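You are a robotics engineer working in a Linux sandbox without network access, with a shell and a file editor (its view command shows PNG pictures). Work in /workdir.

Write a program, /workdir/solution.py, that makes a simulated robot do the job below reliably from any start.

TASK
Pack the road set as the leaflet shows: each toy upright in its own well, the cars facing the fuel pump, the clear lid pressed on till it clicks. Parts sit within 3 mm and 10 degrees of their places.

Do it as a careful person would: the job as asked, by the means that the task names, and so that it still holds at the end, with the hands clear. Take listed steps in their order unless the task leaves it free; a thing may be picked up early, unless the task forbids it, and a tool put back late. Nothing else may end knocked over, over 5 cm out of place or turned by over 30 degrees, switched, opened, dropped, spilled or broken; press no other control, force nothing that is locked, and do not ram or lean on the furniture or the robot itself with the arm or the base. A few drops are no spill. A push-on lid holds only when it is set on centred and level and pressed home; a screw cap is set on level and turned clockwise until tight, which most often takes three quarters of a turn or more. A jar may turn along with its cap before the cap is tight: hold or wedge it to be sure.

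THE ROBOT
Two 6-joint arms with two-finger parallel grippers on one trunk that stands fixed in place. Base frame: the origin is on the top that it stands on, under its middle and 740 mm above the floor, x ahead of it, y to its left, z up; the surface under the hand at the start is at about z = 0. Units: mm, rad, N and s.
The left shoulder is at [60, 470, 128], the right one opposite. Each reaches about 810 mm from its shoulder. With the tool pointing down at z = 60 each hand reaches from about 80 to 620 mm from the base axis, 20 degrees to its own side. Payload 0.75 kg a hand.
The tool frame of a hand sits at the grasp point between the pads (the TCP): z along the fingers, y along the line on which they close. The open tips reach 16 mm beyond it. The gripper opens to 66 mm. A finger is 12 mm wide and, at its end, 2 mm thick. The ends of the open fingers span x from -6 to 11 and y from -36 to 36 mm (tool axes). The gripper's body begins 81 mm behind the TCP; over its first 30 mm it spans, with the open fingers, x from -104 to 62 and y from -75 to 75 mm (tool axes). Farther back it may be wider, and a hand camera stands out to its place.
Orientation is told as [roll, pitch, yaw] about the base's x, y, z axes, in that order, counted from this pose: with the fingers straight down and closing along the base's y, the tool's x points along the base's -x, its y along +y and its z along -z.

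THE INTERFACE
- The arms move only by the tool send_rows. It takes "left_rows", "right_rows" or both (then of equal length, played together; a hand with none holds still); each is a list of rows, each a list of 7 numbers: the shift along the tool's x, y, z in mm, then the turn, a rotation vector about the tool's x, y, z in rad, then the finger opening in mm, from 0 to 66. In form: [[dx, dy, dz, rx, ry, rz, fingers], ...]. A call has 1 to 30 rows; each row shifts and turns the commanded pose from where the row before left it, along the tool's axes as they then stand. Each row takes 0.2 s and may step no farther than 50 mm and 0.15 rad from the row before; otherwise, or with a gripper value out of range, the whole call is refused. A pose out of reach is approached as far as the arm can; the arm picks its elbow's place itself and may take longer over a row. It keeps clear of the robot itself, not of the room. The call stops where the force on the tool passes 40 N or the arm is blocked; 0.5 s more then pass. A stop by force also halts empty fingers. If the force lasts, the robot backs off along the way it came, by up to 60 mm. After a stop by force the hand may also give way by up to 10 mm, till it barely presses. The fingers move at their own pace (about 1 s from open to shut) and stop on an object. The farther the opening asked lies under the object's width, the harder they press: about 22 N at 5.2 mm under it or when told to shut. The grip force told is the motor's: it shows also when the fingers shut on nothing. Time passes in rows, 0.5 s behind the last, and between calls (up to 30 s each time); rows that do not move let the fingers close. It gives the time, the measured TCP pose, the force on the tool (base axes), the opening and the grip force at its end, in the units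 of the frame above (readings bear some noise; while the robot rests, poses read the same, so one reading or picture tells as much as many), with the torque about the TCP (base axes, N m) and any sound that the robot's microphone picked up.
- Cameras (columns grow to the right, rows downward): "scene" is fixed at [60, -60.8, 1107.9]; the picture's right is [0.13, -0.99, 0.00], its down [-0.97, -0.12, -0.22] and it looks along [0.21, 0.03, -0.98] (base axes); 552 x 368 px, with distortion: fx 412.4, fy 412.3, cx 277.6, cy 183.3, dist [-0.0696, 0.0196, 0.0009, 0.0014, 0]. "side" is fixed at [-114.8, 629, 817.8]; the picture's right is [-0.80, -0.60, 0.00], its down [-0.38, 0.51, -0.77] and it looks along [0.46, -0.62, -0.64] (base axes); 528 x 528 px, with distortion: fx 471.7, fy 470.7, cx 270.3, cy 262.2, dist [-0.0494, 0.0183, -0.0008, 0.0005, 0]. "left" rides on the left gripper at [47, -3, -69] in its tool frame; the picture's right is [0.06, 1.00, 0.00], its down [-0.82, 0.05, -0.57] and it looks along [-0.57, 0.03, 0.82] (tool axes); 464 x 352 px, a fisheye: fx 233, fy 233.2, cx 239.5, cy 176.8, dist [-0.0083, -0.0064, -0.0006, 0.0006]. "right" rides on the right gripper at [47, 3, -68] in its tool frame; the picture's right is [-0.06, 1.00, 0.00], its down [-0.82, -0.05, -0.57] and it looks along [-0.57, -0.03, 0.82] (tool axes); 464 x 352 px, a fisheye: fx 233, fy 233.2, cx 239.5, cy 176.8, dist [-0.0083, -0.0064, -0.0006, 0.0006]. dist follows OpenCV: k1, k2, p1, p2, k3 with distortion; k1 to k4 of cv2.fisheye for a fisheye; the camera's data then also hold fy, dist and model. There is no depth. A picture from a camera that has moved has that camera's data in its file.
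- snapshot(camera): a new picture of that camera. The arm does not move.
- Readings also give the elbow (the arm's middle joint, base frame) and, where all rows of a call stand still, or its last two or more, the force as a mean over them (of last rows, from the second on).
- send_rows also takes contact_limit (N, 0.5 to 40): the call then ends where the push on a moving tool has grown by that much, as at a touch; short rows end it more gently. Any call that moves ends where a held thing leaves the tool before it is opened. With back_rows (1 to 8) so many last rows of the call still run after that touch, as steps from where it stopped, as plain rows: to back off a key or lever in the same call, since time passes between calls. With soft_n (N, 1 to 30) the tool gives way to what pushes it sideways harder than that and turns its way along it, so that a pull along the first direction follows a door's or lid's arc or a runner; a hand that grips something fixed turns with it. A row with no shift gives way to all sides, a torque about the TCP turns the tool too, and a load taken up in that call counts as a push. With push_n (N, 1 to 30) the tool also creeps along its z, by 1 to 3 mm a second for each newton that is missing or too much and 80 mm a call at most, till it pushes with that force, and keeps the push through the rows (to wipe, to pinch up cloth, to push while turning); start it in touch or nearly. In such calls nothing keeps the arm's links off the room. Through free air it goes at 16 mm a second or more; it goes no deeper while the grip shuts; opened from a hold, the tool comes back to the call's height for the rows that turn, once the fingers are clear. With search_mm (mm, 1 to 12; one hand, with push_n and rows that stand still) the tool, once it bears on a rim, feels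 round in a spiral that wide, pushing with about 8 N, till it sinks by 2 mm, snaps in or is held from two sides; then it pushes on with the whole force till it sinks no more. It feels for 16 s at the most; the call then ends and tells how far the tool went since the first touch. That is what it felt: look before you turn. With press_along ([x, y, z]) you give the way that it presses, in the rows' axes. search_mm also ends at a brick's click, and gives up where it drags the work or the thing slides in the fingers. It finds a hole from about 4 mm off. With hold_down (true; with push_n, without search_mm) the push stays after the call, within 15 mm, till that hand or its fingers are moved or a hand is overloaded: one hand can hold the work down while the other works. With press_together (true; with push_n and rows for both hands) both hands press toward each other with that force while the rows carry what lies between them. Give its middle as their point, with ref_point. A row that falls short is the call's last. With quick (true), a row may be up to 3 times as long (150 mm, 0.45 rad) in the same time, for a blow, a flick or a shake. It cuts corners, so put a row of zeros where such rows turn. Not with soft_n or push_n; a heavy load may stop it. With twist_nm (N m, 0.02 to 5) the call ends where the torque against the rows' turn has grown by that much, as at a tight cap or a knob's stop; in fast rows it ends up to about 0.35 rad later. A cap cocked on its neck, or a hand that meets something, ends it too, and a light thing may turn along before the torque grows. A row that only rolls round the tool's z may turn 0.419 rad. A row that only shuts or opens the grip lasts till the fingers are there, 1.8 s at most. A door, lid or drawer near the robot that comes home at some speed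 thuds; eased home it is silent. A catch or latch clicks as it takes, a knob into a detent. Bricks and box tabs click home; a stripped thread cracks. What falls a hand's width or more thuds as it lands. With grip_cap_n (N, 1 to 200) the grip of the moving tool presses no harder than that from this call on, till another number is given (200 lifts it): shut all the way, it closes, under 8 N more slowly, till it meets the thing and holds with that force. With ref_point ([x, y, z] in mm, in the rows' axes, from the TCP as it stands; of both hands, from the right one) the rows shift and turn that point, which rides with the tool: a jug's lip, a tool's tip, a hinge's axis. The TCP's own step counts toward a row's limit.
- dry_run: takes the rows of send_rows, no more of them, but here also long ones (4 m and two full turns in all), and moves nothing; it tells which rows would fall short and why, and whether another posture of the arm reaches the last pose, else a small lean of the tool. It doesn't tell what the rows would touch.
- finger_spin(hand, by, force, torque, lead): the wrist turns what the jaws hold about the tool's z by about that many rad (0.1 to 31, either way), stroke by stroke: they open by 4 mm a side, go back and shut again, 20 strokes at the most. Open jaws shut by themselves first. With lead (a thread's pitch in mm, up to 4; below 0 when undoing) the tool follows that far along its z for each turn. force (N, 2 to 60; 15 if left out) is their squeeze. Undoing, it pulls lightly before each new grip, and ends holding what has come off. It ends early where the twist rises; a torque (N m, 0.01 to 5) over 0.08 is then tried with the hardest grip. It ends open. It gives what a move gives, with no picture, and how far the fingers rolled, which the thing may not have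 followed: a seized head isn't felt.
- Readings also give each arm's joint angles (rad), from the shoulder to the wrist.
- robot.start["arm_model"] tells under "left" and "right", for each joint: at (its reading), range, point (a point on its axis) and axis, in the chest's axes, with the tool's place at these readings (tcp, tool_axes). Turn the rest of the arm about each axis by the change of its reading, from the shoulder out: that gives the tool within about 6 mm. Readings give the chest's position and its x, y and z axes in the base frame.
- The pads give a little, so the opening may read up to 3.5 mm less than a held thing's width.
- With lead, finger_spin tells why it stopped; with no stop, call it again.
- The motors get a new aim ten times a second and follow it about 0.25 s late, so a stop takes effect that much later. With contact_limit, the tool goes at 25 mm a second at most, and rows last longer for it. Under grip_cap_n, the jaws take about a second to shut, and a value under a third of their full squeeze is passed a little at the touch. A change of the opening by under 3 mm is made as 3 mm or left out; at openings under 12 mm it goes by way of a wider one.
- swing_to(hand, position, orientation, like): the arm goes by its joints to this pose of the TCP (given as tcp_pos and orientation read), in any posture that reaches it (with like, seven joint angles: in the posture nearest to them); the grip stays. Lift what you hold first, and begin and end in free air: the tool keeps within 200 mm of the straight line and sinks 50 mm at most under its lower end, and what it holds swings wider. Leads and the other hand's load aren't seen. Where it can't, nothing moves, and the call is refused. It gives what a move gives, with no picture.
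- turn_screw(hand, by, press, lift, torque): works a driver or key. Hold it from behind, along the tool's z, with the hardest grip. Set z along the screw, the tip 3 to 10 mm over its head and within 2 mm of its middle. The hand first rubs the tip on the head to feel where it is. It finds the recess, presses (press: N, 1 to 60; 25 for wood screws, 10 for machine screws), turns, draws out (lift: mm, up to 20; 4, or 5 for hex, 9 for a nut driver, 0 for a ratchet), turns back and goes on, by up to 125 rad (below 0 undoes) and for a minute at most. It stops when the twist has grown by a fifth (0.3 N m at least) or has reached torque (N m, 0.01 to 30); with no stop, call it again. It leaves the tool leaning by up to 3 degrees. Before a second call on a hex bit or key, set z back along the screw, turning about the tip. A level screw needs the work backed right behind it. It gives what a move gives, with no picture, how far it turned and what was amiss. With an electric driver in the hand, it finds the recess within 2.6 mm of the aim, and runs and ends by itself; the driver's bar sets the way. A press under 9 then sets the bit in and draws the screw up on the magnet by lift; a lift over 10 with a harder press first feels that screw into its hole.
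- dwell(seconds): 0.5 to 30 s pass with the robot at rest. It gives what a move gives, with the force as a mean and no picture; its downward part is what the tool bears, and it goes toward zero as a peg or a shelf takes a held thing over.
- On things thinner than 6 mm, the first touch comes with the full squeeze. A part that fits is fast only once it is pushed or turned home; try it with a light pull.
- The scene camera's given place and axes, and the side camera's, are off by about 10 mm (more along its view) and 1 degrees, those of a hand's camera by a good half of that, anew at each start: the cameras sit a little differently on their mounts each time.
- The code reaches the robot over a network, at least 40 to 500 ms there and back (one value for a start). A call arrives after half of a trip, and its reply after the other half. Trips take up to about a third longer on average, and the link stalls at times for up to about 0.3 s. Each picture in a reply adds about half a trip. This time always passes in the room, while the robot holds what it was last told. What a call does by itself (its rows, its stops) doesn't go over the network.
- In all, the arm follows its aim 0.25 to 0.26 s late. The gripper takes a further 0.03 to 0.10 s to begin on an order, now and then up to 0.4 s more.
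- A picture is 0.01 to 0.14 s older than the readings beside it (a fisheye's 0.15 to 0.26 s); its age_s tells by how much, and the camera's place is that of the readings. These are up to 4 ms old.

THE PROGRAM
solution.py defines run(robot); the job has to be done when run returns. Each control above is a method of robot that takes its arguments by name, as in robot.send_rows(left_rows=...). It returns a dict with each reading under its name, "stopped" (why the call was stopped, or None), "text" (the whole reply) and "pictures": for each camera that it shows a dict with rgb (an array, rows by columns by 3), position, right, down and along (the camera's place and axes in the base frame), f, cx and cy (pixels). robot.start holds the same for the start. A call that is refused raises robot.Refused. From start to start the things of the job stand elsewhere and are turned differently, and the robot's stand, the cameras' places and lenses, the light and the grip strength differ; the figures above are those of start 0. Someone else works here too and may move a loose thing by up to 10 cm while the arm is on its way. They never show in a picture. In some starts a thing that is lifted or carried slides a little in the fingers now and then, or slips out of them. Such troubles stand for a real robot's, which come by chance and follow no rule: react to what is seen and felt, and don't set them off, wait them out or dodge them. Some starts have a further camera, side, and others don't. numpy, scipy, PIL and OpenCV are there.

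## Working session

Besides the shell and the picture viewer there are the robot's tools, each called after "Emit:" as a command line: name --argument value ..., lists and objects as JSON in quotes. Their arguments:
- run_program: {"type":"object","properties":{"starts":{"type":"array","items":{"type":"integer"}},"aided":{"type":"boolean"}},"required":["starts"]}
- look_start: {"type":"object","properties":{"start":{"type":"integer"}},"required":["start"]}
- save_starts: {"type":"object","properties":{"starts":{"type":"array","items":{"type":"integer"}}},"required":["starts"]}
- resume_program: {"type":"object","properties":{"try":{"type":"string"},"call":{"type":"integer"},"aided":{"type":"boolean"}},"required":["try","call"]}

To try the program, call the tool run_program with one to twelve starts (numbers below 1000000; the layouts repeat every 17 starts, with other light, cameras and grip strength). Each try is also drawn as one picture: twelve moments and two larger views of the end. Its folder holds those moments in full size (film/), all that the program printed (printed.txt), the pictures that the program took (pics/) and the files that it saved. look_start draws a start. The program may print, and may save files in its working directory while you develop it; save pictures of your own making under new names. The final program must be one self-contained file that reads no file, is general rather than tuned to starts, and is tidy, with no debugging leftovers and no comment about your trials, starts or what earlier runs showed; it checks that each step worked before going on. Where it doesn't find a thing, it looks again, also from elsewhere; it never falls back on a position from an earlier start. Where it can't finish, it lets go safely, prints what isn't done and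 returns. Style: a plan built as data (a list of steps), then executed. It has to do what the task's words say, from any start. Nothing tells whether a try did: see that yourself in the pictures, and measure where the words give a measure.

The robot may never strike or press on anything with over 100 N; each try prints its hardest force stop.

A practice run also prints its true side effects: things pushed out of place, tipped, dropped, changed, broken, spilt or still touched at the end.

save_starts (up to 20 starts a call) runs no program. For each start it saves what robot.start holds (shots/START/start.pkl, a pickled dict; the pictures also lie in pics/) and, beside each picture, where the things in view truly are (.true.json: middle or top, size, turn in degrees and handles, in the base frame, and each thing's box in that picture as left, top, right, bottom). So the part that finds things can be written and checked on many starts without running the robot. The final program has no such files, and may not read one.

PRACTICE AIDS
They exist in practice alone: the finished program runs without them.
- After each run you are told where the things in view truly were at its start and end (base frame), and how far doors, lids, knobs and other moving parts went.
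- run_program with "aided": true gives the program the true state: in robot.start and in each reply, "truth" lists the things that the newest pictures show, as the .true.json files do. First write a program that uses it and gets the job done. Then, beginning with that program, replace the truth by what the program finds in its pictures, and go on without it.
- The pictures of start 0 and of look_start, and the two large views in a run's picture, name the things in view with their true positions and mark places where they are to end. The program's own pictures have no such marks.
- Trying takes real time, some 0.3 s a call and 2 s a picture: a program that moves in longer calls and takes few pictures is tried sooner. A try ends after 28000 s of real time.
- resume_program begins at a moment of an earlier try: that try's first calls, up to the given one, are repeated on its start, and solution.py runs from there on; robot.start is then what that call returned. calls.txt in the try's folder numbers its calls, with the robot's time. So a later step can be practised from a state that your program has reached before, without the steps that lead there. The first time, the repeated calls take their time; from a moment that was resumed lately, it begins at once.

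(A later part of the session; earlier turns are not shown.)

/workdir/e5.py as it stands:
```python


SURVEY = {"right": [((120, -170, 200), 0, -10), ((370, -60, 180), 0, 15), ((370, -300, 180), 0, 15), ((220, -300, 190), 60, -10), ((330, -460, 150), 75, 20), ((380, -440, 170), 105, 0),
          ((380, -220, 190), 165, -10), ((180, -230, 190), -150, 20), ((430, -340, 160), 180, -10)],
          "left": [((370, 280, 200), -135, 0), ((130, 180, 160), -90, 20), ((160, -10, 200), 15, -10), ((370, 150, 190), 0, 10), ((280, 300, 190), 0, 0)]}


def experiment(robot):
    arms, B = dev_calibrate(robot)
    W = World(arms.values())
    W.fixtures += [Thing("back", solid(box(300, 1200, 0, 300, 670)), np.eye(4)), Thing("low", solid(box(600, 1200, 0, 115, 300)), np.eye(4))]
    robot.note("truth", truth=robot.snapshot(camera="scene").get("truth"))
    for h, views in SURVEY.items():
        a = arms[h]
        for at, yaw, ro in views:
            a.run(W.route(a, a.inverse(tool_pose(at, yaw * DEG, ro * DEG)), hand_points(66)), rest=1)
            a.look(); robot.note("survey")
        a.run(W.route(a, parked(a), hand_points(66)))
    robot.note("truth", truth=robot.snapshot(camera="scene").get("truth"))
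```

```bash
cd /workdir && ls && wc -l src/*.py dev.py load.py e5.py
```

```text
an1.py
an10.py
an2.py
an3.py
an4.py
an5.py
an6.py
an7.py
an8.py
an9.py
b1.py
b10.py
b11.py
b12.py
b2.py
b3.py
b4.py
b5.py
b6.py
b7.py
b8.py
b9.py
build.sh
cal5.pkl
cal6.pkl
cam0.py
close.pkl
col.pkl
cross.pkl
des.py
des2.py
dev.py
dims.pkl
e1.py
e2.py
e3.py
e4.py
e5.py
fing.pkl
kin0.py
lib.py
load.py
mont.py
pics
plot.py
pm.py
poses0.pkl
runs
shots
solution.py
src
start0
t1.py
t2.py
tab.py
tray0.py
v
xlib.py
  106 src/10_geometry.py
  201 src/20_pictures.py
   35 src/22_colours.py
  154 src/25_shapes.py
  114 src/30_base.py
  105 src/35_toys.py
  184 src/40_arm.py
   71 src/45_calibration.py
   87 src/50_world.py
   73 dev.py
   34 load.py
   19 e5.py
 1183 total
```

```bash
cd /workdir && cat src/10_geometry.py src/20_pictures.py src/22_colours.py
```

```text
import itertools
from dataclasses import dataclass, field
from functools import cached_property

import cv2
import numpy as np
from scipy.cluster.vq import kmeans2
from scipy.optimize import least_squares
from scipy.spatial import ConvexHull
from scipy.spatial.distance import cdist
from scipy.spatial.transform import Rotation

# ---------------------------------------------------------------- geometry (mm, rad)

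X, Y, Z = np.eye(3)
DEG = np.pi / 180


def unit(v):
    return v / (np.linalg.norm(v, axis=-1, keepdims=True) + 1e-12)


def wrap(angle):
    return (angle + np.pi) % (2 * np.pi) - np.pi


def frame(turn=(0, 0, 0), at=(0, 0, 0)):
    """A 4x4 pose from a rotation (vector or matrix) and a place."""
    turn = np.asarray(turn, float)
    pose = np.eye(4)
    pose[:3, :3] = turn if turn.ndim == 2 else cv2.Rodrigues(turn)[0]
    pose[:3, 3] = at
    return pose


def shift(*at):
    return frame(at=np.ravel(at))


def twist(v):
    return frame(v[3:6], v[:3])


def inv(pose):
    return frame(pose[:3, :3].T, -pose[:3, :3].T @ pose[:3, 3])


def apply(pose, points):
    """Points moved by one pose, or by each of a stack of poses."""
    if pose.ndim == 2:
        return points @ pose[:3, :3].T + pose[:3, 3]
    return points @ pose[:, :3, :3].transpose(0, 2, 1) + pose[:, None, :3, 3]


def rotvec(pose):
    return Rotation.from_matrix(pose[..., :3, :3]).as_rotvec()


def difference(a, b):
    """The shift and the turn that lead from pose a to pose b, in a's axes."""
    step = inv(a) @ b
    return np.r_[step[:3, 3], rotvec(step)]


def turned(pose, turn, about):
    """The pose turned by a rotation vector about a point, both in the pose's parent frame."""
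    return shift(about) @ frame(turn) @ shift(-np.asarray(about, float)) @ pose


def between(a, b, part):
    return a @ twist(difference(a, b) * part)


def heading(pose):
    return np.arctan2(pose[1, 0], pose[0, 0])


def axis_turns(axis, angles):
    """Rotation matrices about one coordinate axis, for an array of angles."""
    i, j = (axis + 1) % 3, (axis + 2) % 3
    out = np.zeros(np.shape(angles) + (3, 3))
    out[..., axis, axis] = 1
    out[..., i, i] = out[..., j, j] = np.cos(angles)
    out[..., j, i] = np.sin(angles)
    out[..., i, j] = -out[..., j, i]
    return out


def frames(turns, places):
    out = np.zeros(turns.shape[:-2] + (4, 4))
    out[..., :3, :3], out[..., :3, 3], out[..., 3, 3] = turns, places, 1
    return out


TOOL_DOWN = frame(np.diag([-1.0, 1.0, -1.0]))


def tool_pose(at, yaw, reach_out=0.0, lean=0.0):
    """A tool pose whose camera looks toward yaw, its fingers raised that way by reach_out."""
    return frame(Z * yaw, at) @ frame(-Y * reach_out) @ frame(X * lean) @ TOOL_DOWN


class Trouble(Exception):
    """A step did not work out."""


# ---------------------------------------------------------------- pictures

# Corners of a finger in the tool frame, y counted from half the opening.
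TIP_NEAR, TIP_FAR, TIP_BACK = np.array([[8.52, 0.03, 16.05], [-1.35, -0.06, 16.0], [8.52, 1.71, 16.05]])
ROOT_FAR, ROOT_BACK = np.array([[-26.44, 7.0, -53.1], [18.92, 24.89, -36.1]])
FINGER_EDGES = [(TIP_NEAR, TIP_FAR, 6, 0.15, 0.85), (TIP_FAR, ROOT_FAR, 24, 0.03, 0.9),
                (ROOT_BACK, TIP_BACK, 24, 0.2, 0.97)]
FINGER_BLADE = np.array([TIP_NEAR, TIP_FAR, TIP_BACK, ROOT_FAR, ROOT_BACK,
                         [19, 5.3, -36], [-30, 8, -64], [-27, 27, -53]])
FINGER_ROOT = np.array([[x, y, z] for x, z in [(18, -34), (26, -38), (30, -46), (26, -60), (-24, -60)]
                        for y in (7.5, 30)])
MIRROR = np.array([1, -1, 1])


def sample(image, pixels):
    """Image values at an array of sub-pixel places."""
    flat = pixels.reshape(-1, 2).astype(np.float32)
    padded = np.vstack([flat, np.zeros((-len(flat) % 1024, 2), np.float32)]).reshape(-1, 1024, 2)
    if not len(padded):
        return np.zeros(pixels.shape[:-1] + image.shape[2:], image.dtype)
    values = cv2.remap(image, padded, None, cv2.INTER_LINEAR, borderMode=cv2.BORDER_REPLICATE)
    return values.reshape(-1, *image.shape[2:])[:len(flat)].reshape(pixels.shape[:-1] + image.shape[2:])


class Picture:
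    """One camera picture with its lens model, and the camera's pose as read and as corrected."""

    def __init__(self, data):
        self.rgb = np.asarray(data["rgb"], np.float32)
        self.grey = self.rgb.mean(2)
        self.size = np.array(self.grey.shape[::-1])
        self.focal = np.array([data["f"], data.get("fy", data["f"])], np.float32)
        self.centre = np.array([data["cx"], data["cy"]], np.float32)
        self.dist = np.r_[data.get("dist", []), np.zeros(5)].tolist()
        self.fisheye = data.get("model") == "fisheye"
        u, _, v = np.linalg.svd(np.array([data["right"], data["down"], data["along"]]).T)
        self.pose = self.read = frame(u @ v, data["position"])
        self.arm = self.joints = self.opening = self.white = None
        self.clear = np.ones(self.grey.shape, np.float32)
        self.clear[:3] = self.clear[-3:] = self.clear[:, :3] = self.clear[:, -3:] = 0
        if self.fisheye:
            rows, cols = np.indices(self.grey.shape)
            self.clear[np.hypot(cols - self.centre[0], rows - self.centre[1]) > 1.03 * self.focal[0]] = 0

    @cached_property
    def evidence(self):
        return colour_evidence(self.rgb, self.white)

    def evidence_at(self, pixels, colours):
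        cols, rows = (np.clip(pixels[..., i] + 0.5, 0, self.size[i] - 1).astype(int) for i in (0, 1))
        return self.evidence[rows, cols, colours]

    def project(self, points):
        """Pixels of points given in the camera's frame."""
        d = self.dist
        if self.fisheye:
            radius = np.hypot(points[..., 0], points[..., 1]) + 1e-9
            angle = np.minimum(np.arctan2(radius, points[..., 2]), 1.6)
            a2 = angle * angle
            scale = angle * (1 + a2 * (d[0] + a2 * (d[1] + a2 * (d[2] + a2 * d[3])))) / radius
            return points[..., :2] * scale[..., None] * self.focal + self.centre
        depth = np.maximum(points[..., 2], 1.0)
        x, y = points[..., 0] / depth, points[..., 1] / depth
        r2 = np.minimum(x * x + y * y, 2.0)
        scale = 1 + r2 * (d[0] + r2 * (d[1] + r2 * d[4]))
        bent = [x * scale + 2 * d[2] * x * y + d[3] * (r2 + 2 * x * x),
                y * scale + 2 * d[3] * x * y + d[2] * (r2 + 2 * y * y)]
        return np.stack(bent, -1) * self.focal + self.centre

    def pixels(self, points):
        """Pixels of points given in the base frame."""
        return self.project(apply(inv(self.pose), points))

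    def rays(self, pixels):
        """Unit rays through pixels, in the camera's frame."""
        guess = (pixels - self.centre) / self.focal
        for _ in range(4):
            radius = np.linalg.norm(guess, axis=-1, keepdims=True) + 1e-9
            if self.fisheye:
                rays = np.concatenate([guess * np.sin(radius) / radius, np.cos(radius)], -1)
            else:
                rays = unit(np.concatenate([guess, np.ones_like(radius)], -1))
            guess = guess + (pixels - self.project(rays)) / self.focal
        return rays

    def on_level(self, pixels, height):
        """Where the rays through pixels meet a level plane, in the base frame."""
        rays = self.rays(pixels) @ self.pose[:3, :3].T
        return self.pose[:3, 3] + rays * ((height - self.pose[2, 3]) / np.minimum(rays[..., 2:], -1e-3))

    def flatten(self, image, plane, half_size, cell):
        """The image laid onto a plane (posed in the camera's frame), rows along its y."""
        xs, ys = (np.arange(-half, half + 1e-6, cell) for half in half_size)
        grid = np.stack([*np.meshgrid(xs, ys), np.zeros((len(ys), len(xs)))], -1)
        pixels = self.project(apply(plane, grid)).astype(np.float32)
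        return cv2.remap(image, pixels, None, cv2.INTER_LINEAR)

    def hull_mask(self, hulls, margin):
        """1 where none of the convex point sets (camera frame) shows, with a margin in pixels."""
        mask = np.ones(self.grey.shape, np.float32)
        for points in hulls:
            if points[:, 2].max() > 5:
                outline = cv2.convexHull(np.round(self.project(points)).astype(np.int32))
                cv2.fillConvexPoly(mask, outline, 0)
        return cv2.erode(mask, np.ones((2 * margin + 1,) * 2))

    def hide_fingers(self, tool_in_camera, margin=2):
        hulls = [apply(tool_in_camera, (part + Y * self.opening / 2) * side)
                 for part in (FINGER_BLADE, FINGER_ROOT) for side in (1, MIRROR)]
        self.clear = self.clear * self.hull_mask(hulls, margin)

    def across(self, points, tangents):
        """Pixels of edge points (camera frame) and the edges' unit normals in the picture."""
        pixels = self.project(points)
        along = unit(self.project(points + 0.2 * tangents) - pixels)
        return pixels, np.c_[-along[:, 1], along[:, 0]]


def profiles(image, pixels, normals, reach):
    """Image values on short lines across edges, and the offsets at which they were taken."""
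    offsets = np.arange(-reach - 1.5, reach + 1.6, 0.5)
    lines = pixels[:, None] + normals[:, None] * offsets[:, None]
    beside = np.c_[normals[:, 1], -normals[:, 0]][:, None] * 0.8
    return sample(image, np.array([lines - beside, lines, lines + beside])).mean(0), offsets


def peaks(slope, merit, offsets):
    """Per line, the sub-pixel place and the merit of the best local top of the slope."""
    before, here, after = slope[:, :-2], slope[:, 1:-1], slope[:, 2:]
    merit = merit[:, 1:-1] * ((here >= before) & (here >= after))
    line, best = np.arange(len(slope)), merit.argmax(1)
    a, b, c = before[line, best], here[line, best], after[line, best]
    fine = np.clip((a - c) / (2 * (a - 2 * b + c) - 1e-6), -1, 1)
    return offsets[best + 1] + 0.75 + 0.5 * fine, merit[line, best]


def rising_edges(grey, pixels, normals, reach):
    """Offsets and strengths of the clearest dark-to-bright steps along the normals."""
    values, offsets = profiles(grey, pixels, normals, reach)
    slope = values[:, 3:] - values[:, :-3]
    return peaks(slope, slope, offsets)


@dataclass
class Matches:
    """Model points and the picture lines on which they were found."""
    picture: Picture
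    to_camera: np.ndarray
    points: np.ndarray
    targets: np.ndarray
    normals: np.ndarray
    weights: np.ndarray

    def misses(self, pose):
        pixels = self.picture.project(apply(self.to_camera @ pose, self.points))
        return ((pixels - self.targets) * self.normals).sum(1)


def align(pose, matches, scale, prior=None):
    """Robust Gauss-Newton fit of a pose to edge matches; prior(pose) gives further residuals."""
    weights = np.concatenate([m.weights for m in matches])
    steps = np.array([0.01] * 3 + [1e-4] * 3)
    nudges = [twist(row) for row in np.diag(steps)]

    def residuals(trial):
        return np.concatenate([m.misses(trial) for m in matches] + ([prior(trial)] if prior else []))

    for _ in range(3):
        now = residuals(pose)
        slopes = np.array([residuals(pose @ nudge) - now for nudge in nudges]).T / steps
        weight = np.ones(len(now))
        weight[:len(weights)] = weights / (1 + (now[:len(weights)] / scale) ** 2)
        normal = slopes.T @ (slopes * weight[:, None]) + np.diag([0.02] * 3 + [10.0] * 3)
        pose = pose @ twist(-np.linalg.solve(normal, slopes.T @ (weight * now)))
    return pose


def find_fingers(pictures, tool_in_camera):
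    """The tool's pose in the camera's frame, from the open fingers' outline in several pictures."""
    picture = pictures[0]
    grey = np.percentile([p.grey for p in pictures], 70, axis=0).astype(np.float32)
    points = np.vstack([a + (b - a) * np.linspace(lo, hi, n)[:, None] for a, b, n, lo, hi in FINGER_EDGES])
    tangents = np.vstack([np.tile(unit(b - a), (n, 1)) for a, b, n, _, _ in FINGER_EDGES])
    points = points + Y * picture.opening / 2
    points, tangents = np.vstack([points, points * MIRROR]), np.vstack([tangents, -tangents * MIRROR])
    tangents = tangents @ tool_in_camera[:3, :3].T
    _, normals = picture.across(apply(tool_in_camera, points), tangents)
    span = np.arange(-21, 21.1, 1.5)
    moves = np.array(list(itertools.product(span, span, span)))
    smooth = np.log(cv2.GaussianBlur(grey, (0, 0), 1.5) + 15)
    pixels = picture.project(apply(tool_in_camera, points[::2]) + moves[:, None])
    step = sample(smooth, pixels + 4 * normals[::2]) - sample(smooth, pixels - 4 * normals[::2])
    pose = shift(moves[np.minimum(step, 0.6).mean(1).argmax()]) @ tool_in_camera
    for reach in (7, 5, 3, 2, 2):
        pixels, normals = picture.across(apply(pose, points), tangents)
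        offsets, strength = rising_edges(grey, pixels, normals, reach)
        found = Matches(picture, np.eye(4), points, pixels + normals * offsets[:, None], normals, 1.0 * (strength > 6))
        pose = align(pose, [found], reach / 5, lambda trial: difference(tool_in_camera, trial)[3:] * 60)
    return pose, np.mean((abs(found.misses(pose)) < 0.7) * found.weights)


# ---------------------------------------------------------------- colours

# Each colour in full light relative to the base's white, its deepest shade, and how much it strays.
COLOURS = {
    "red": ((0.85, 0.23, 0.23), 0.22, 0.060), "orange": ((0.92, 0.38, 0.13), 0.22, 0.060),
    "yellow": ((1.00, 0.80, 0.17), 0.15, 0.075), "green": ((0.17, 0.64, 0.28), 0.25, 0.085),
    "teal": ((0.17, 0.55, 0.51), 0.25, 0.085), "blue": ((0.18, 0.39, 0.82), 0.22, 0.075),
    "white": ((1.05, 1.06, 1.07), 0.24, 0.025), "grey": ((0.55, 0.59, 0.64), 0.22, 0.030),
    "black": ((0.20, 0.21, 0.24), 0.10, 0.080), "mat": ((0.58, 0.68, 0.70), 0.30, 0.025),
    "wood": ((0.97, 0.84, 0.60), 0.22, 0.040),
}
COLOUR_NAMES = list(COLOURS)
MAT, WOOD = COLOUR_NAMES.index("mat"), COLOUR_NAMES.index("wood")


def colour_evidence(rgb, white):
    """Per pixel and colour, from -1 to 1: how much better that colour explains it than any other."""
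    shades = cv2.GaussianBlur(rgb / white.astype(np.float32), (0, 0), 0.7)
    squares = (shades * shades).sum(2)
    likely = np.empty((len(COLOURS),) + squares.shape, np.float32)
    sums = shades.sum(2)
    for layer, (name, (lit, deepest, stray)) in zip(likely, COLOURS.items()):
        lit = np.array(lit, np.float32)
        along = shades @ lit
        spread = 4 * (0.012 + stray * np.sqrt(squares / 2)) ** 2
        shade = np.clip(along / (lit @ lit), deepest, 1.15)
        layer[:] = 1 / (1 + np.maximum(squares - 2 * shade * along + shade * shade * (lit @ lit), 0) / spread) ** 3
        if name not in ("mat", "wood"):
            glare = np.clip((sums - 0.9 * lit.sum()) / 3, 0, 0.7)
            miss = squares - 1.8 * along + 0.81 * (lit @ lit) + glare * (3 * glare - 2 * sums + 1.8 * lit.sum())
            np.maximum(layer, (0.04 if name == "black" else 0.25) / (1 + np.maximum(miss, 0) / spread) ** 3, out=layer)
    rival = np.maximum(likely[[MAT, WOOD]].max(0), 0.3 * likely.max(0)) + 0.01
    return np.ascontiguousarray(np.moveaxis((likely - rival) / (likely + rival), 0, 2))
```

```bash
cd /workdir && cat src/25_shapes.py src/30_base.py src/35_toys.py
```

```text
# ---------------------------------------------------------------- shapes made of convex parts

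def box(length, width, low, high, x=0.0, y=0.0, bevel=0.0):
    corners = np.array(list(itertools.product((-1, 1), repeat=3)))
    half = np.array([length, width, high - low]) / 2
    return np.vstack([corners * (half - bevel * (1 - axis)) for axis in np.eye(3)]) + [x, y, (low + high) / 2]


def lathe(*rings, sides=24):
    """A round part about z from (radius, height) pairs."""
    angles = np.arange(sides) * 2 * np.pi / sides
    return np.vstack([np.c_[r * np.cos(angles), r * np.sin(angles), np.full(sides, z)] for r, z in rings])


def prism(outline, width, y=0.0):
    """An (x, z) outline drawn out along y."""
    return np.array([[x, y + side * width / 2, z] for x, z in outline for side in (-1, 1)])


def disc(radius, width, z, x=0.0, sides=24):
    return prism(lathe((radius, 0), sides=sides)[:, :2] + [x, z], width)


def sphere_points(count):
    z = 1 - (2 * np.arange(count) + 1) / count
    angles = np.arange(count) * np.pi * (3 - 5 ** 0.5)
    return np.c_[np.sqrt(1 - z * z) * np.cos(angles), np.sqrt(1 - z * z) * np.sin(angles), z]


VIEW_DIRECTIONS = sphere_points(150)


class Shape:
    """Coloured convex parts, with sample points on their edges and on their outer surface."""

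    def __init__(self, parts, spacing=1.5):
        self.parts = [points for _, points in parts]
        self.colours = np.array([COLOUR_NAMES.index(colour) for colour, _ in parts])
        self.hulls = [ConvexHull(points) for points in self.parts]
        planes = [np.unique(hull.equations.round(5), axis=0) for hull in self.hulls]
        self.planes = np.vstack(planes)
        self.firsts = np.cumsum([0] + [len(p) for p in planes[:-1]])
        corners = np.vstack(self.parts)
        self.corners = corners[ConvexHull(corners).vertices]
        self.centre = (corners.min(0) + corners.max(0)) / 2
        self.radius = np.linalg.norm(self.corners - self.centre, axis=1).max()
        self.spacing = spacing

    def distances(self, points):
        """How far points lie outside each part, at least (negative inside)."""
        return np.maximum.reduceat(points @ self.planes[:, :3].T + self.planes[:, 3], self.firsts, axis=-1)

    def cast(self, origins, rays):
        """Distance along each ray to the first part it meets (inf for none), and that part's colour (-1)."""
        normals = self.planes[:, :3].T
        closing = rays @ normals + 1e-12
        travel = -(origins @ normals + self.planes[:, 3]) / closing
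        enter = np.maximum.reduceat(np.where(closing < 0, travel, -np.inf), self.firsts, axis=1)
        leave = np.minimum.reduceat(np.where(closing > 0, travel, np.inf), self.firsts, axis=1)
        enter[(enter > leave) | (leave < 0)] = np.inf
        depth = enter.min(1)
        return depth, np.where(np.isinf(depth), -1, self.colours[enter.argmin(1)])

    @cached_property
    def edges(self):
        """Points on the parts' edges, the edges' directions, and the normals of the faces beside them."""
        found = []
        for hull in self.hulls:
            for face, corner in np.argwhere(hull.neighbors > np.arange(len(hull.neighbors))[:, None]):
                normals = hull.equations[[face, hull.neighbors[face, corner]], :3]
                a, b = hull.points[np.delete(hull.simplices[face], corner)]
                count = int(round(np.linalg.norm(b - a) / self.spacing)) * (normals[0] @ normals[1] < 0.9999)
                found += [[a + (b - a) * (i + 0.5) / count, unit(b - a), *normals] for i in range(count)]
        found = np.array(found)
        return found[self.distances(found[:, 0]).min(1) > -0.01]

    def skin(self, spacing):
        """Points that cover the outer surface, its edges and corners first."""
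        points = np.vstack([self.corners, self.edges[:, 0], self.surface[0]])
        kept, nearest = [0], np.full(len(points), np.inf)
        while True:
            nearest = np.minimum(nearest, np.linalg.norm(points - points[kept[-1]], axis=1))
            open_corners = nearest[:len(self.corners)] > spacing / 3
            if not open_corners.any() and nearest.max() < spacing:
                return points[kept]
            kept.append(nearest[:len(self.corners) if open_corners.any() else None].argmax())

    @cached_property
    def surface(self):
        """Evenly spread points, their colours, and the area each shows toward each view direction."""
        triangles = np.vstack([hull.points[hull.simplices] for hull in self.hulls])
        normals = np.vstack([hull.equations[:, :3] for hull in self.hulls])
        colours = np.repeat(self.colours, [len(hull.simplices) for hull in self.hulls])
        areas = np.linalg.norm(np.cross(triangles[:, 1] - triangles[:, 0], triangles[:, 2] - triangles[:, 0]), axis=1) / 2
        random = np.random.default_rng(0)
        chosen = random.choice(len(areas), 8000, p=areas / areas.sum())
        points = np.einsum("nk,nkj->nj", random.dirichlet(np.ones(3), len(chosen)), triangles[chosen])
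        outside = self.distances(points + 0.005 * normals[chosen]).min(1) > 0
        points, chosen = points[outside], chosen[outside]
        apart = np.c_[points, 2 * normals[chosen], 3 * np.eye(len(COLOUR_NAMES))[colours[chosen]]]
        centres, cluster = kmeans2(apart, apart[:240], minit="matrix", iter=6)
        kept = np.argmin(cdist(centres, apart), axis=1)
        share = np.bincount(cluster, minlength=len(kept)) * areas.sum() / 8000
        points, normals = points[kept], normals[chosen[kept]]
        shown = [np.isinf(self.cast(points + 0.05 * normals, np.tile(way, (len(kept), 1)))[0]) for way in VIEW_DIRECTIONS]
        return points, normals * share[:, None], colours[chosen[kept]], np.array(shown)

    def outline(self, eye):
        """The edge points that show from the eye (in the shape's frame): borders of colours and creases.

        Gives the points, their tangents, and the colours on their two sides (-1 is the background)."""
        points, tangents, first, second = self.edges.transpose(1, 0, 2)
        rays = points - eye
        aside = 0.05 * unit(np.cross(rays, tangents))
        (near, before), (far, after) = self.cast(eye, rays - aside), self.cast(eye, rays + aside)
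        facing = np.maximum((unit(rays) * first).sum(1), (unit(rays) * second).sum(1))
        crease = (facing < -0.15) & ((first * second).sum(1) < 0.3) & (abs(first[:, 2] - second[:, 2]) > 0.7)
        active = ((before != after) | crease) & (abs(np.minimum(near, far) - 1) < 0.01)
        return points[active], tangents[active], before[active], after[active]

    def match(self, picture, pose, reach, mask):
        """Find the outline in a picture, up to reach pixels from where the pose puts it."""
        to_camera = inv(picture.pose)
        seen = to_camera @ pose
        points, tangents, before, after = self.outline(inv(seen)[:3, 3])
        pixels, normals = picture.across(apply(seen, points), tangents @ seen[:3, :3].T)
        free = (sample(mask, pixels + normals) > 0.99) & (sample(mask, pixels - normals) > 0.99)
        points, pixels, normals, before, after = points[free], pixels[free], normals[free], before[free], after[free]
        values, offsets = profiles(picture.rgb / picture.white.astype(np.float32), pixels, normals, reach)
        slope = np.linalg.norm(values[:, 3:] - values[:, :-3], axis=2)
        middles = offsets[:-3] + 0.75
        agreement = np.zeros(slope.shape)
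        for colours, sign in ((before, -1.3), (after, 1.3)):
            inside, outside = (picture.evidence_at(pixels[:, None] + normals[:, None] * (middles + way)[:, None], colours[:, None])
                               for way in (sign, -sign))
            agreement += (inside - outside) * ((colours >= 0) & (before != after))[:, None]
        merit = np.sqrt(slope) * np.clip(0.4 + agreement, 0.03, 1.5) / (1 + (middles / reach) ** 2)
        found, merit = peaks(slope, merit, offsets)
        return Matches(picture, to_camera, points, pixels + normals * found[:, None], normals, np.clip(merit * 5 - 0.2, 0, 1))

    def score(self, poses, views):
        """For a stack of poses: the area (mm2) whose colours the views confirm, and the area they show."""
        points, areas, colours, shown = self.surface
        confirmed, visible = np.zeros((2, len(poses)))
        for picture, mask in views:
            seen = inv(picture.pose) @ poses
            eye = -unit(np.einsum("nij,ni->nj", seen[:, :3, :3], seen[:, :3, 3]))
            pixels = picture.project(apply(seen.astype(np.float32), points.astype(np.float32)))
            weights = np.maximum(eye @ areas.T, 0) * shown[(eye @ VIEW_DIRECTIONS.T).argmax(1)] * sample(mask, pixels)
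            confirmed += (weights * picture.evidence_at(pixels, colours)).sum(1)
            visible += weights.sum(1)
        return confirmed, visible


# ---------------------------------------------------------------- the base and its wells

MAT_TOP = 9.0
BASE_TOP = 25.6
BASE_HALF = np.array([145.0, 90.0])


@dataclass(eq=False)
class Well:
    """A well in the base's frame (x toward the pump, y toward the cones); no width means round."""
    toy: str
    x: float
    y: float
    length: float
    width: float = 0.0

    def outline(self):
        """Points on the rim, and the directions that lead out of the well there."""
        if not self.width:
            angles = np.arange(0, 2 * np.pi, 5 / self.length)
            out = np.c_[np.cos(angles), np.sin(angles), 0 * angles]
            return [self.x, self.y, 0] + out * self.length / 2, out
        points, out = [], []
        for normal, depth, side in [(X, self.length, self.width), (-X, self.length, self.width),
                                    (Y, self.width, self.length), (-Y, self.width, self.length)]:
            for along in np.linspace(2 - side / 2, side / 2 - 2, int(side / 2.5)):
                points.append([self.x, self.y, 0] + normal * depth / 2 + np.cross(Z, normal) * along)
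                out.append(normal)
        return np.array(points), np.array(out)


# The leaflet's steps, in their order.
LEAFLET = [
    [Well("cone", x, 54, 27.4, 27.4) for x in (-110, -66, 66, 110)],
    [Well("stop sign", -22, 54, 24.3), Well("arrow sign", 22, 54, 24.3)],
    [Well("barrier", -98, 0, 53.5, 19.5), Well("barrier", 98, 0, 53.5, 19.5), Well("traffic light", 0, 0, 22.4, 22.4)],
    [Well("drum", -44, 0, 27.3), Well("drum", 44, 0, 27.3)],
    [Well("red car", -98, -54, 59.6, 27.3), Well("blue car", -26, -54, 59.6, 27.3),
     Well("green car", 46, -54, 59.6, 27.3), Well("fuel pump", 110, -54, 25.5, 19.4)],
]
WELLS = [well for step in LEAFLET for well in step]
RIM_POINTS, RIM_OUT = (np.vstack(part) for part in zip(*(well.outline() for well in WELLS)))


def fit_base(picture, pose, reaches, mask=None):
    """Refine the base's pose in the camera's frame on the wells' rims.

    Gives the pose, the number of rim points that fit and their share of those in view."""
    clear = picture.clear if mask is None else picture.clear * mask
    tangents = np.cross(Z, RIM_OUT)
    for reach in reaches:
        pixels, normals = picture.across(apply(pose, RIM_POINTS), tangents @ pose[:3, :3].T)
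        seen = (sample(clear, pixels + 2 * normals) > 0.99) & (sample(clear, pixels - 2 * normals) > 0.99)
        if seen.sum() < 30:
            return pose, 0, 0.0
        pixels, normals = pixels[seen], normals[seen]
        offsets, strength = rising_edges(picture.grey, pixels, normals, reach)
        found = Matches(picture, np.eye(4), RIM_POINTS[seen], pixels + normals * offsets[:, None], normals,
                        np.clip((strength - 4) / 12, 0, 1))
        pose = align(pose, [found], max(reach / 5, 0.3))
    good = (abs(found.misses(pose)) < 0.5) & (found.weights > 0.1)
    return pose, int(good.sum()), good.mean()


def base_pattern(cell):
    """The base's top as a band-passed picture: white with dark wells."""
    xs, ys = (np.arange(-half, half + 1e-6, cell) for half in BASE_HALF - 5)
    x, y = np.meshgrid(xs, ys)
    top = np.ones(x.shape, np.float32)
    for well in WELLS:
        if well.width:
            top[(abs(x - well.x) < well.length / 2) & (abs(y - well.y) < well.width / 2)] = 0
        else:
            top[np.hypot(x - well.x, y - well.y) < well.length / 2] = 0
    return cv2.GaussianBlur(top, (0, 0), 1) - cv2.GaussianBlur(top, (0, 0), 10 / cell)


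def search_base(picture, guess, span, turns, heights=(0,), mask=None):
    """Look for the base around a guessed pose (camera frame); gives what fit_base gives."""
    cell = 2.5
    pattern = base_pattern(cell)
    clear = picture.clear if mask is None else picture.clear * mask
    layers = np.dstack([np.log(cv2.GaussianBlur(picture.rgb.min(2), (0, 0), 0.7) + 15) * clear, clear])
    candidates = []
    for turn, height in itertools.product(turns, heights):
        plane = guess @ frame(Z * turn, Z * height)
        flat = picture.flatten(layers, plane, BASE_HALF - 5 + span, cell)
        mean = cv2.GaussianBlur(flat, (0, 0), 10 / cell)
        detail = np.clip(flat[..., 0] - flat[..., 1] * mean[..., 0] / (mean[..., 1] + 1e-3), -0.5, 0.5)
        match = cv2.matchTemplate(detail, pattern, cv2.TM_CCORR)
        row, col = np.unravel_index(match.argmax(), match.shape)
        candidates.append((match.max(), plane @ shift(col * cell - span, row * cell - span, 0)))
    candidates.sort(key=lambda c: -c[0])
    coarse = 6 / np.linalg.norm(candidates[0][1][:3, 3]) * picture.focal[0]
    reaches = np.maximum(np.round(coarse * np.array([1, 0.8, 0.6, 0.4, 0.3, 0.2, 0.1])), 2)
    return max((fit_base(picture, pose, reaches, mask) for _, pose in candidates[:4]), key=lambda fit: fit[1])


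def level_base(pose):
    """The pose with its known height and no tilt."""
    return frame(Z * heading(pose), [pose[0, 3], pose[1, 3], BASE_TOP])


def base_white(sightings):
    """A camera's colour for the base's white top in full light, from (picture, base in camera) pairs."""
    spots = np.array([[x, y, 0] for x in range(-130, 131, 5) for y in (-26, 26)])
    colours = []
    for picture, seen in sightings:
        pixels = picture.project(apply(seen, spots))
        colours.append(sample(cv2.blur(picture.rgb, (3, 3)), pixels[sample(picture.clear, pixels) > 0.99]))
    colours = np.vstack(colours)
    return np.median(colours[colours.sum(1) >= np.percentile(colours.sum(1), 75)], axis=0)


# ---------------------------------------------------------------- the toys

PRINT = 0.04


class Kind(Shape):
    """A kind of toy, standing on its origin.

    turns: how many turns about its upright axis leave it looking the same. downs: the ways it can lie.
    pinches: (point, closing axis, width, demerit) for the fingertips."""

    def __init__(self, colour, parts, turns, downs, pinches, flips=False):
        super().__init__(parts)
        self.colour, self.downs, self.pinches = COLOUR_NAMES.index(colour), downs, pinches
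        self.height = self.corners[:, 2].max()
        self.turns = turns
        self.alike = [frame(Z * 2 * np.pi * i / turns) for i in range(turns)]
        if flips:
            self.alike += [turned(pose, X * np.pi, self.centre) for pose in self.alike]

    @cached_property
    def rests(self):
        """The poses in which it rests on a level floor, the upright one first."""
        planes, poses = ConvexHull(self.corners).equations, []
        for down in self.downs:
            toward = planes[:, :3] @ down
            face = planes[np.argmax(toward / -(planes[:, :3] @ self.centre + planes[:, 3]))]
            pose = frame(Rotation.align_vectors([-Z], [face[:3]])[0].as_matrix())
            poses.append(shift(-apply(pose, self.centre) * [1, 1, 0] - Z * face[3]) @ pose)
        return poses


def cone():
    rings = [(10.3 - 0.15 * (z - 4), z) for z in (4, 19.3, 29, 44)]
    parts = [("orange", box(26, 26, 0, 4))]
    parts += [(colour, lathe(*rings[i:i + 2])) for i, colour in enumerate(("orange", "white", "orange"))]
    return Kind("orange", parts, 4, [-Z, X], [(Z * 26, Y, 14, 0), (Z * 19, Y, 16, 0.3)])


def drum():
    parts = [("yellow", lathe((12.8, 0), (12.8, 38)))]
    parts += [("black", lathe((12.82, z - 0.8), (12.82, z + 0.8))) for z in (12.4, 25.6)]
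    return Kind("yellow", parts, 12, [-Z, X], [(Z * 24, Y, 25.6, 0)], flips=True)


def sign(colour, *marks):
    parts = [("grey", lathe((11.5, 0), (11.5, 5.5))), ("grey", lathe((3, 5), (3, 31), sides=12)), (colour, disc(12.5, 6.7, 42.5))]
    parts += [("white", prism(np.array(mark) + [0, 42.5], 6.7 + PRINT)) for mark in marks]
    return Kind(colour, parts, 2, [-Z, Y], [(Z * 39, Y, 6.7, 0), (Z * 42.5, X, 25, 1.5), (Z * 22, X, 6, 2)])


def barrier():
    parts = [("white", box(52, 18, 0, 5.7)), ("white", box(52, 8, 22.7, 38))]
    parts += [("white", box(6, 7, 5, 23, x)) for x in (-18, 18)]
    for x in (-25.6, -8.1, 9.4):
        stripe = prism([(x, 23), (x + 9, 23), (x + 16.5, 37.7), (x + 7.5, 37.7)], 0.4 + PRINT, -3.8)
        parts += [("red", stripe), ("red", stripe * [-1, -1, 1])]
    return Kind("white", parts, 2, [-Z, Y], [(Z * 28, Y, 8, 0), (Z * 29, X, 52, 1.5)])


def traffic_light():
    parts = [("black", box(21, 21, 0, 6)), ("grey", lathe((3.5, 5), (3.5, 28), sides=12)), ("black", box(15, 15, 27, 59))]
    for colour, z in (("green", 32.9), ("yellow", 43), ("red", 53.1)):
        lamp = disc(4.7, 15 + PRINT, z, sides=12)
        parts += [(colour, lamp), (colour, lamp[:, [1, 0, 2]])]
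    return Kind("black", parts, 4, [-Z, X], [(Z * 41, Y, 15, 0), (Z * 34, Y, 15, 0.3)])


def fuel_pump():
    parts = [("black", box(24, 18, 0, 6)), ("teal", box(20, 13.8, 5, 45.7, bevel=1)),
             ("white", lathe((3.1, 45.7), (5.5, 50.3), (3.1, 55), sides=12)), ("white", box(14.5, 13.8 + PRINT, 30.8, 42.4)),
             ("black", box(10.4, 13.8 + 2 * PRINT, 34.5, 38.8)), ("white", box(18, 13.8 + PRINT, 18.4, 23.3))]
    return Kind("teal", parts, 2, [-Z, X, Y], [(Z * 32, Y, 13.8, 0), (Z * 32, X, 20, 0.4)])


def car(colour):
    parts = [(colour, box(58, 24, 3.6, 17, bevel=1.8)), (colour, box(29, 22, 28.3, 29, -9.6)),
             ("black", prism([(-25.8, 16.5), (11.7, 16.5), (4.7, 28.5), (-23.9, 28.5)], 21.2))]
    for x in (-18.5, 18.5):
        parts += [("black", disc(6, 26, 6, x, 16)), ("grey", disc(3.2, 26 + PRINT, 6, x, 8))]
    return Kind(colour, parts, 1, [-Z, Y, -Y, Z], [(np.array([-4, 0, 20]), Y, 21.2, 0), (Z * 11, Y, 24, 1), (Z * 11, X, 58, 2)])


KINDS = {
    "red car": car("red"), "blue car": car("blue"), "green car": car("green"), "drum": drum(), "cone": cone(),
    "fuel pump": fuel_pump(),
    "stop sign": sign("red", [(-8.1, -2.6), (8.1, -2.6), (8.1, 2.6), (-8.1, 2.6)]),
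    "arrow sign": sign("blue", [(-1.9, -8.6), (1.9, -8.6), (1.9, 0), (-1.9, 0)], [(-6.6, 0), (6.6, 0), (0, 8.6)]),
    "barrier": barrier(), "traffic light": traffic_light(),
}


@dataclass(eq=False)
class Thing:
    """Something whose pose is known; a toy that has been packed also knows its well."""
    name: str
    shape: Shape
    pose: np.ndarray
    well: Well = None

    @property
    def centre(self):
        return apply(self.pose, self.shape.centre)
```

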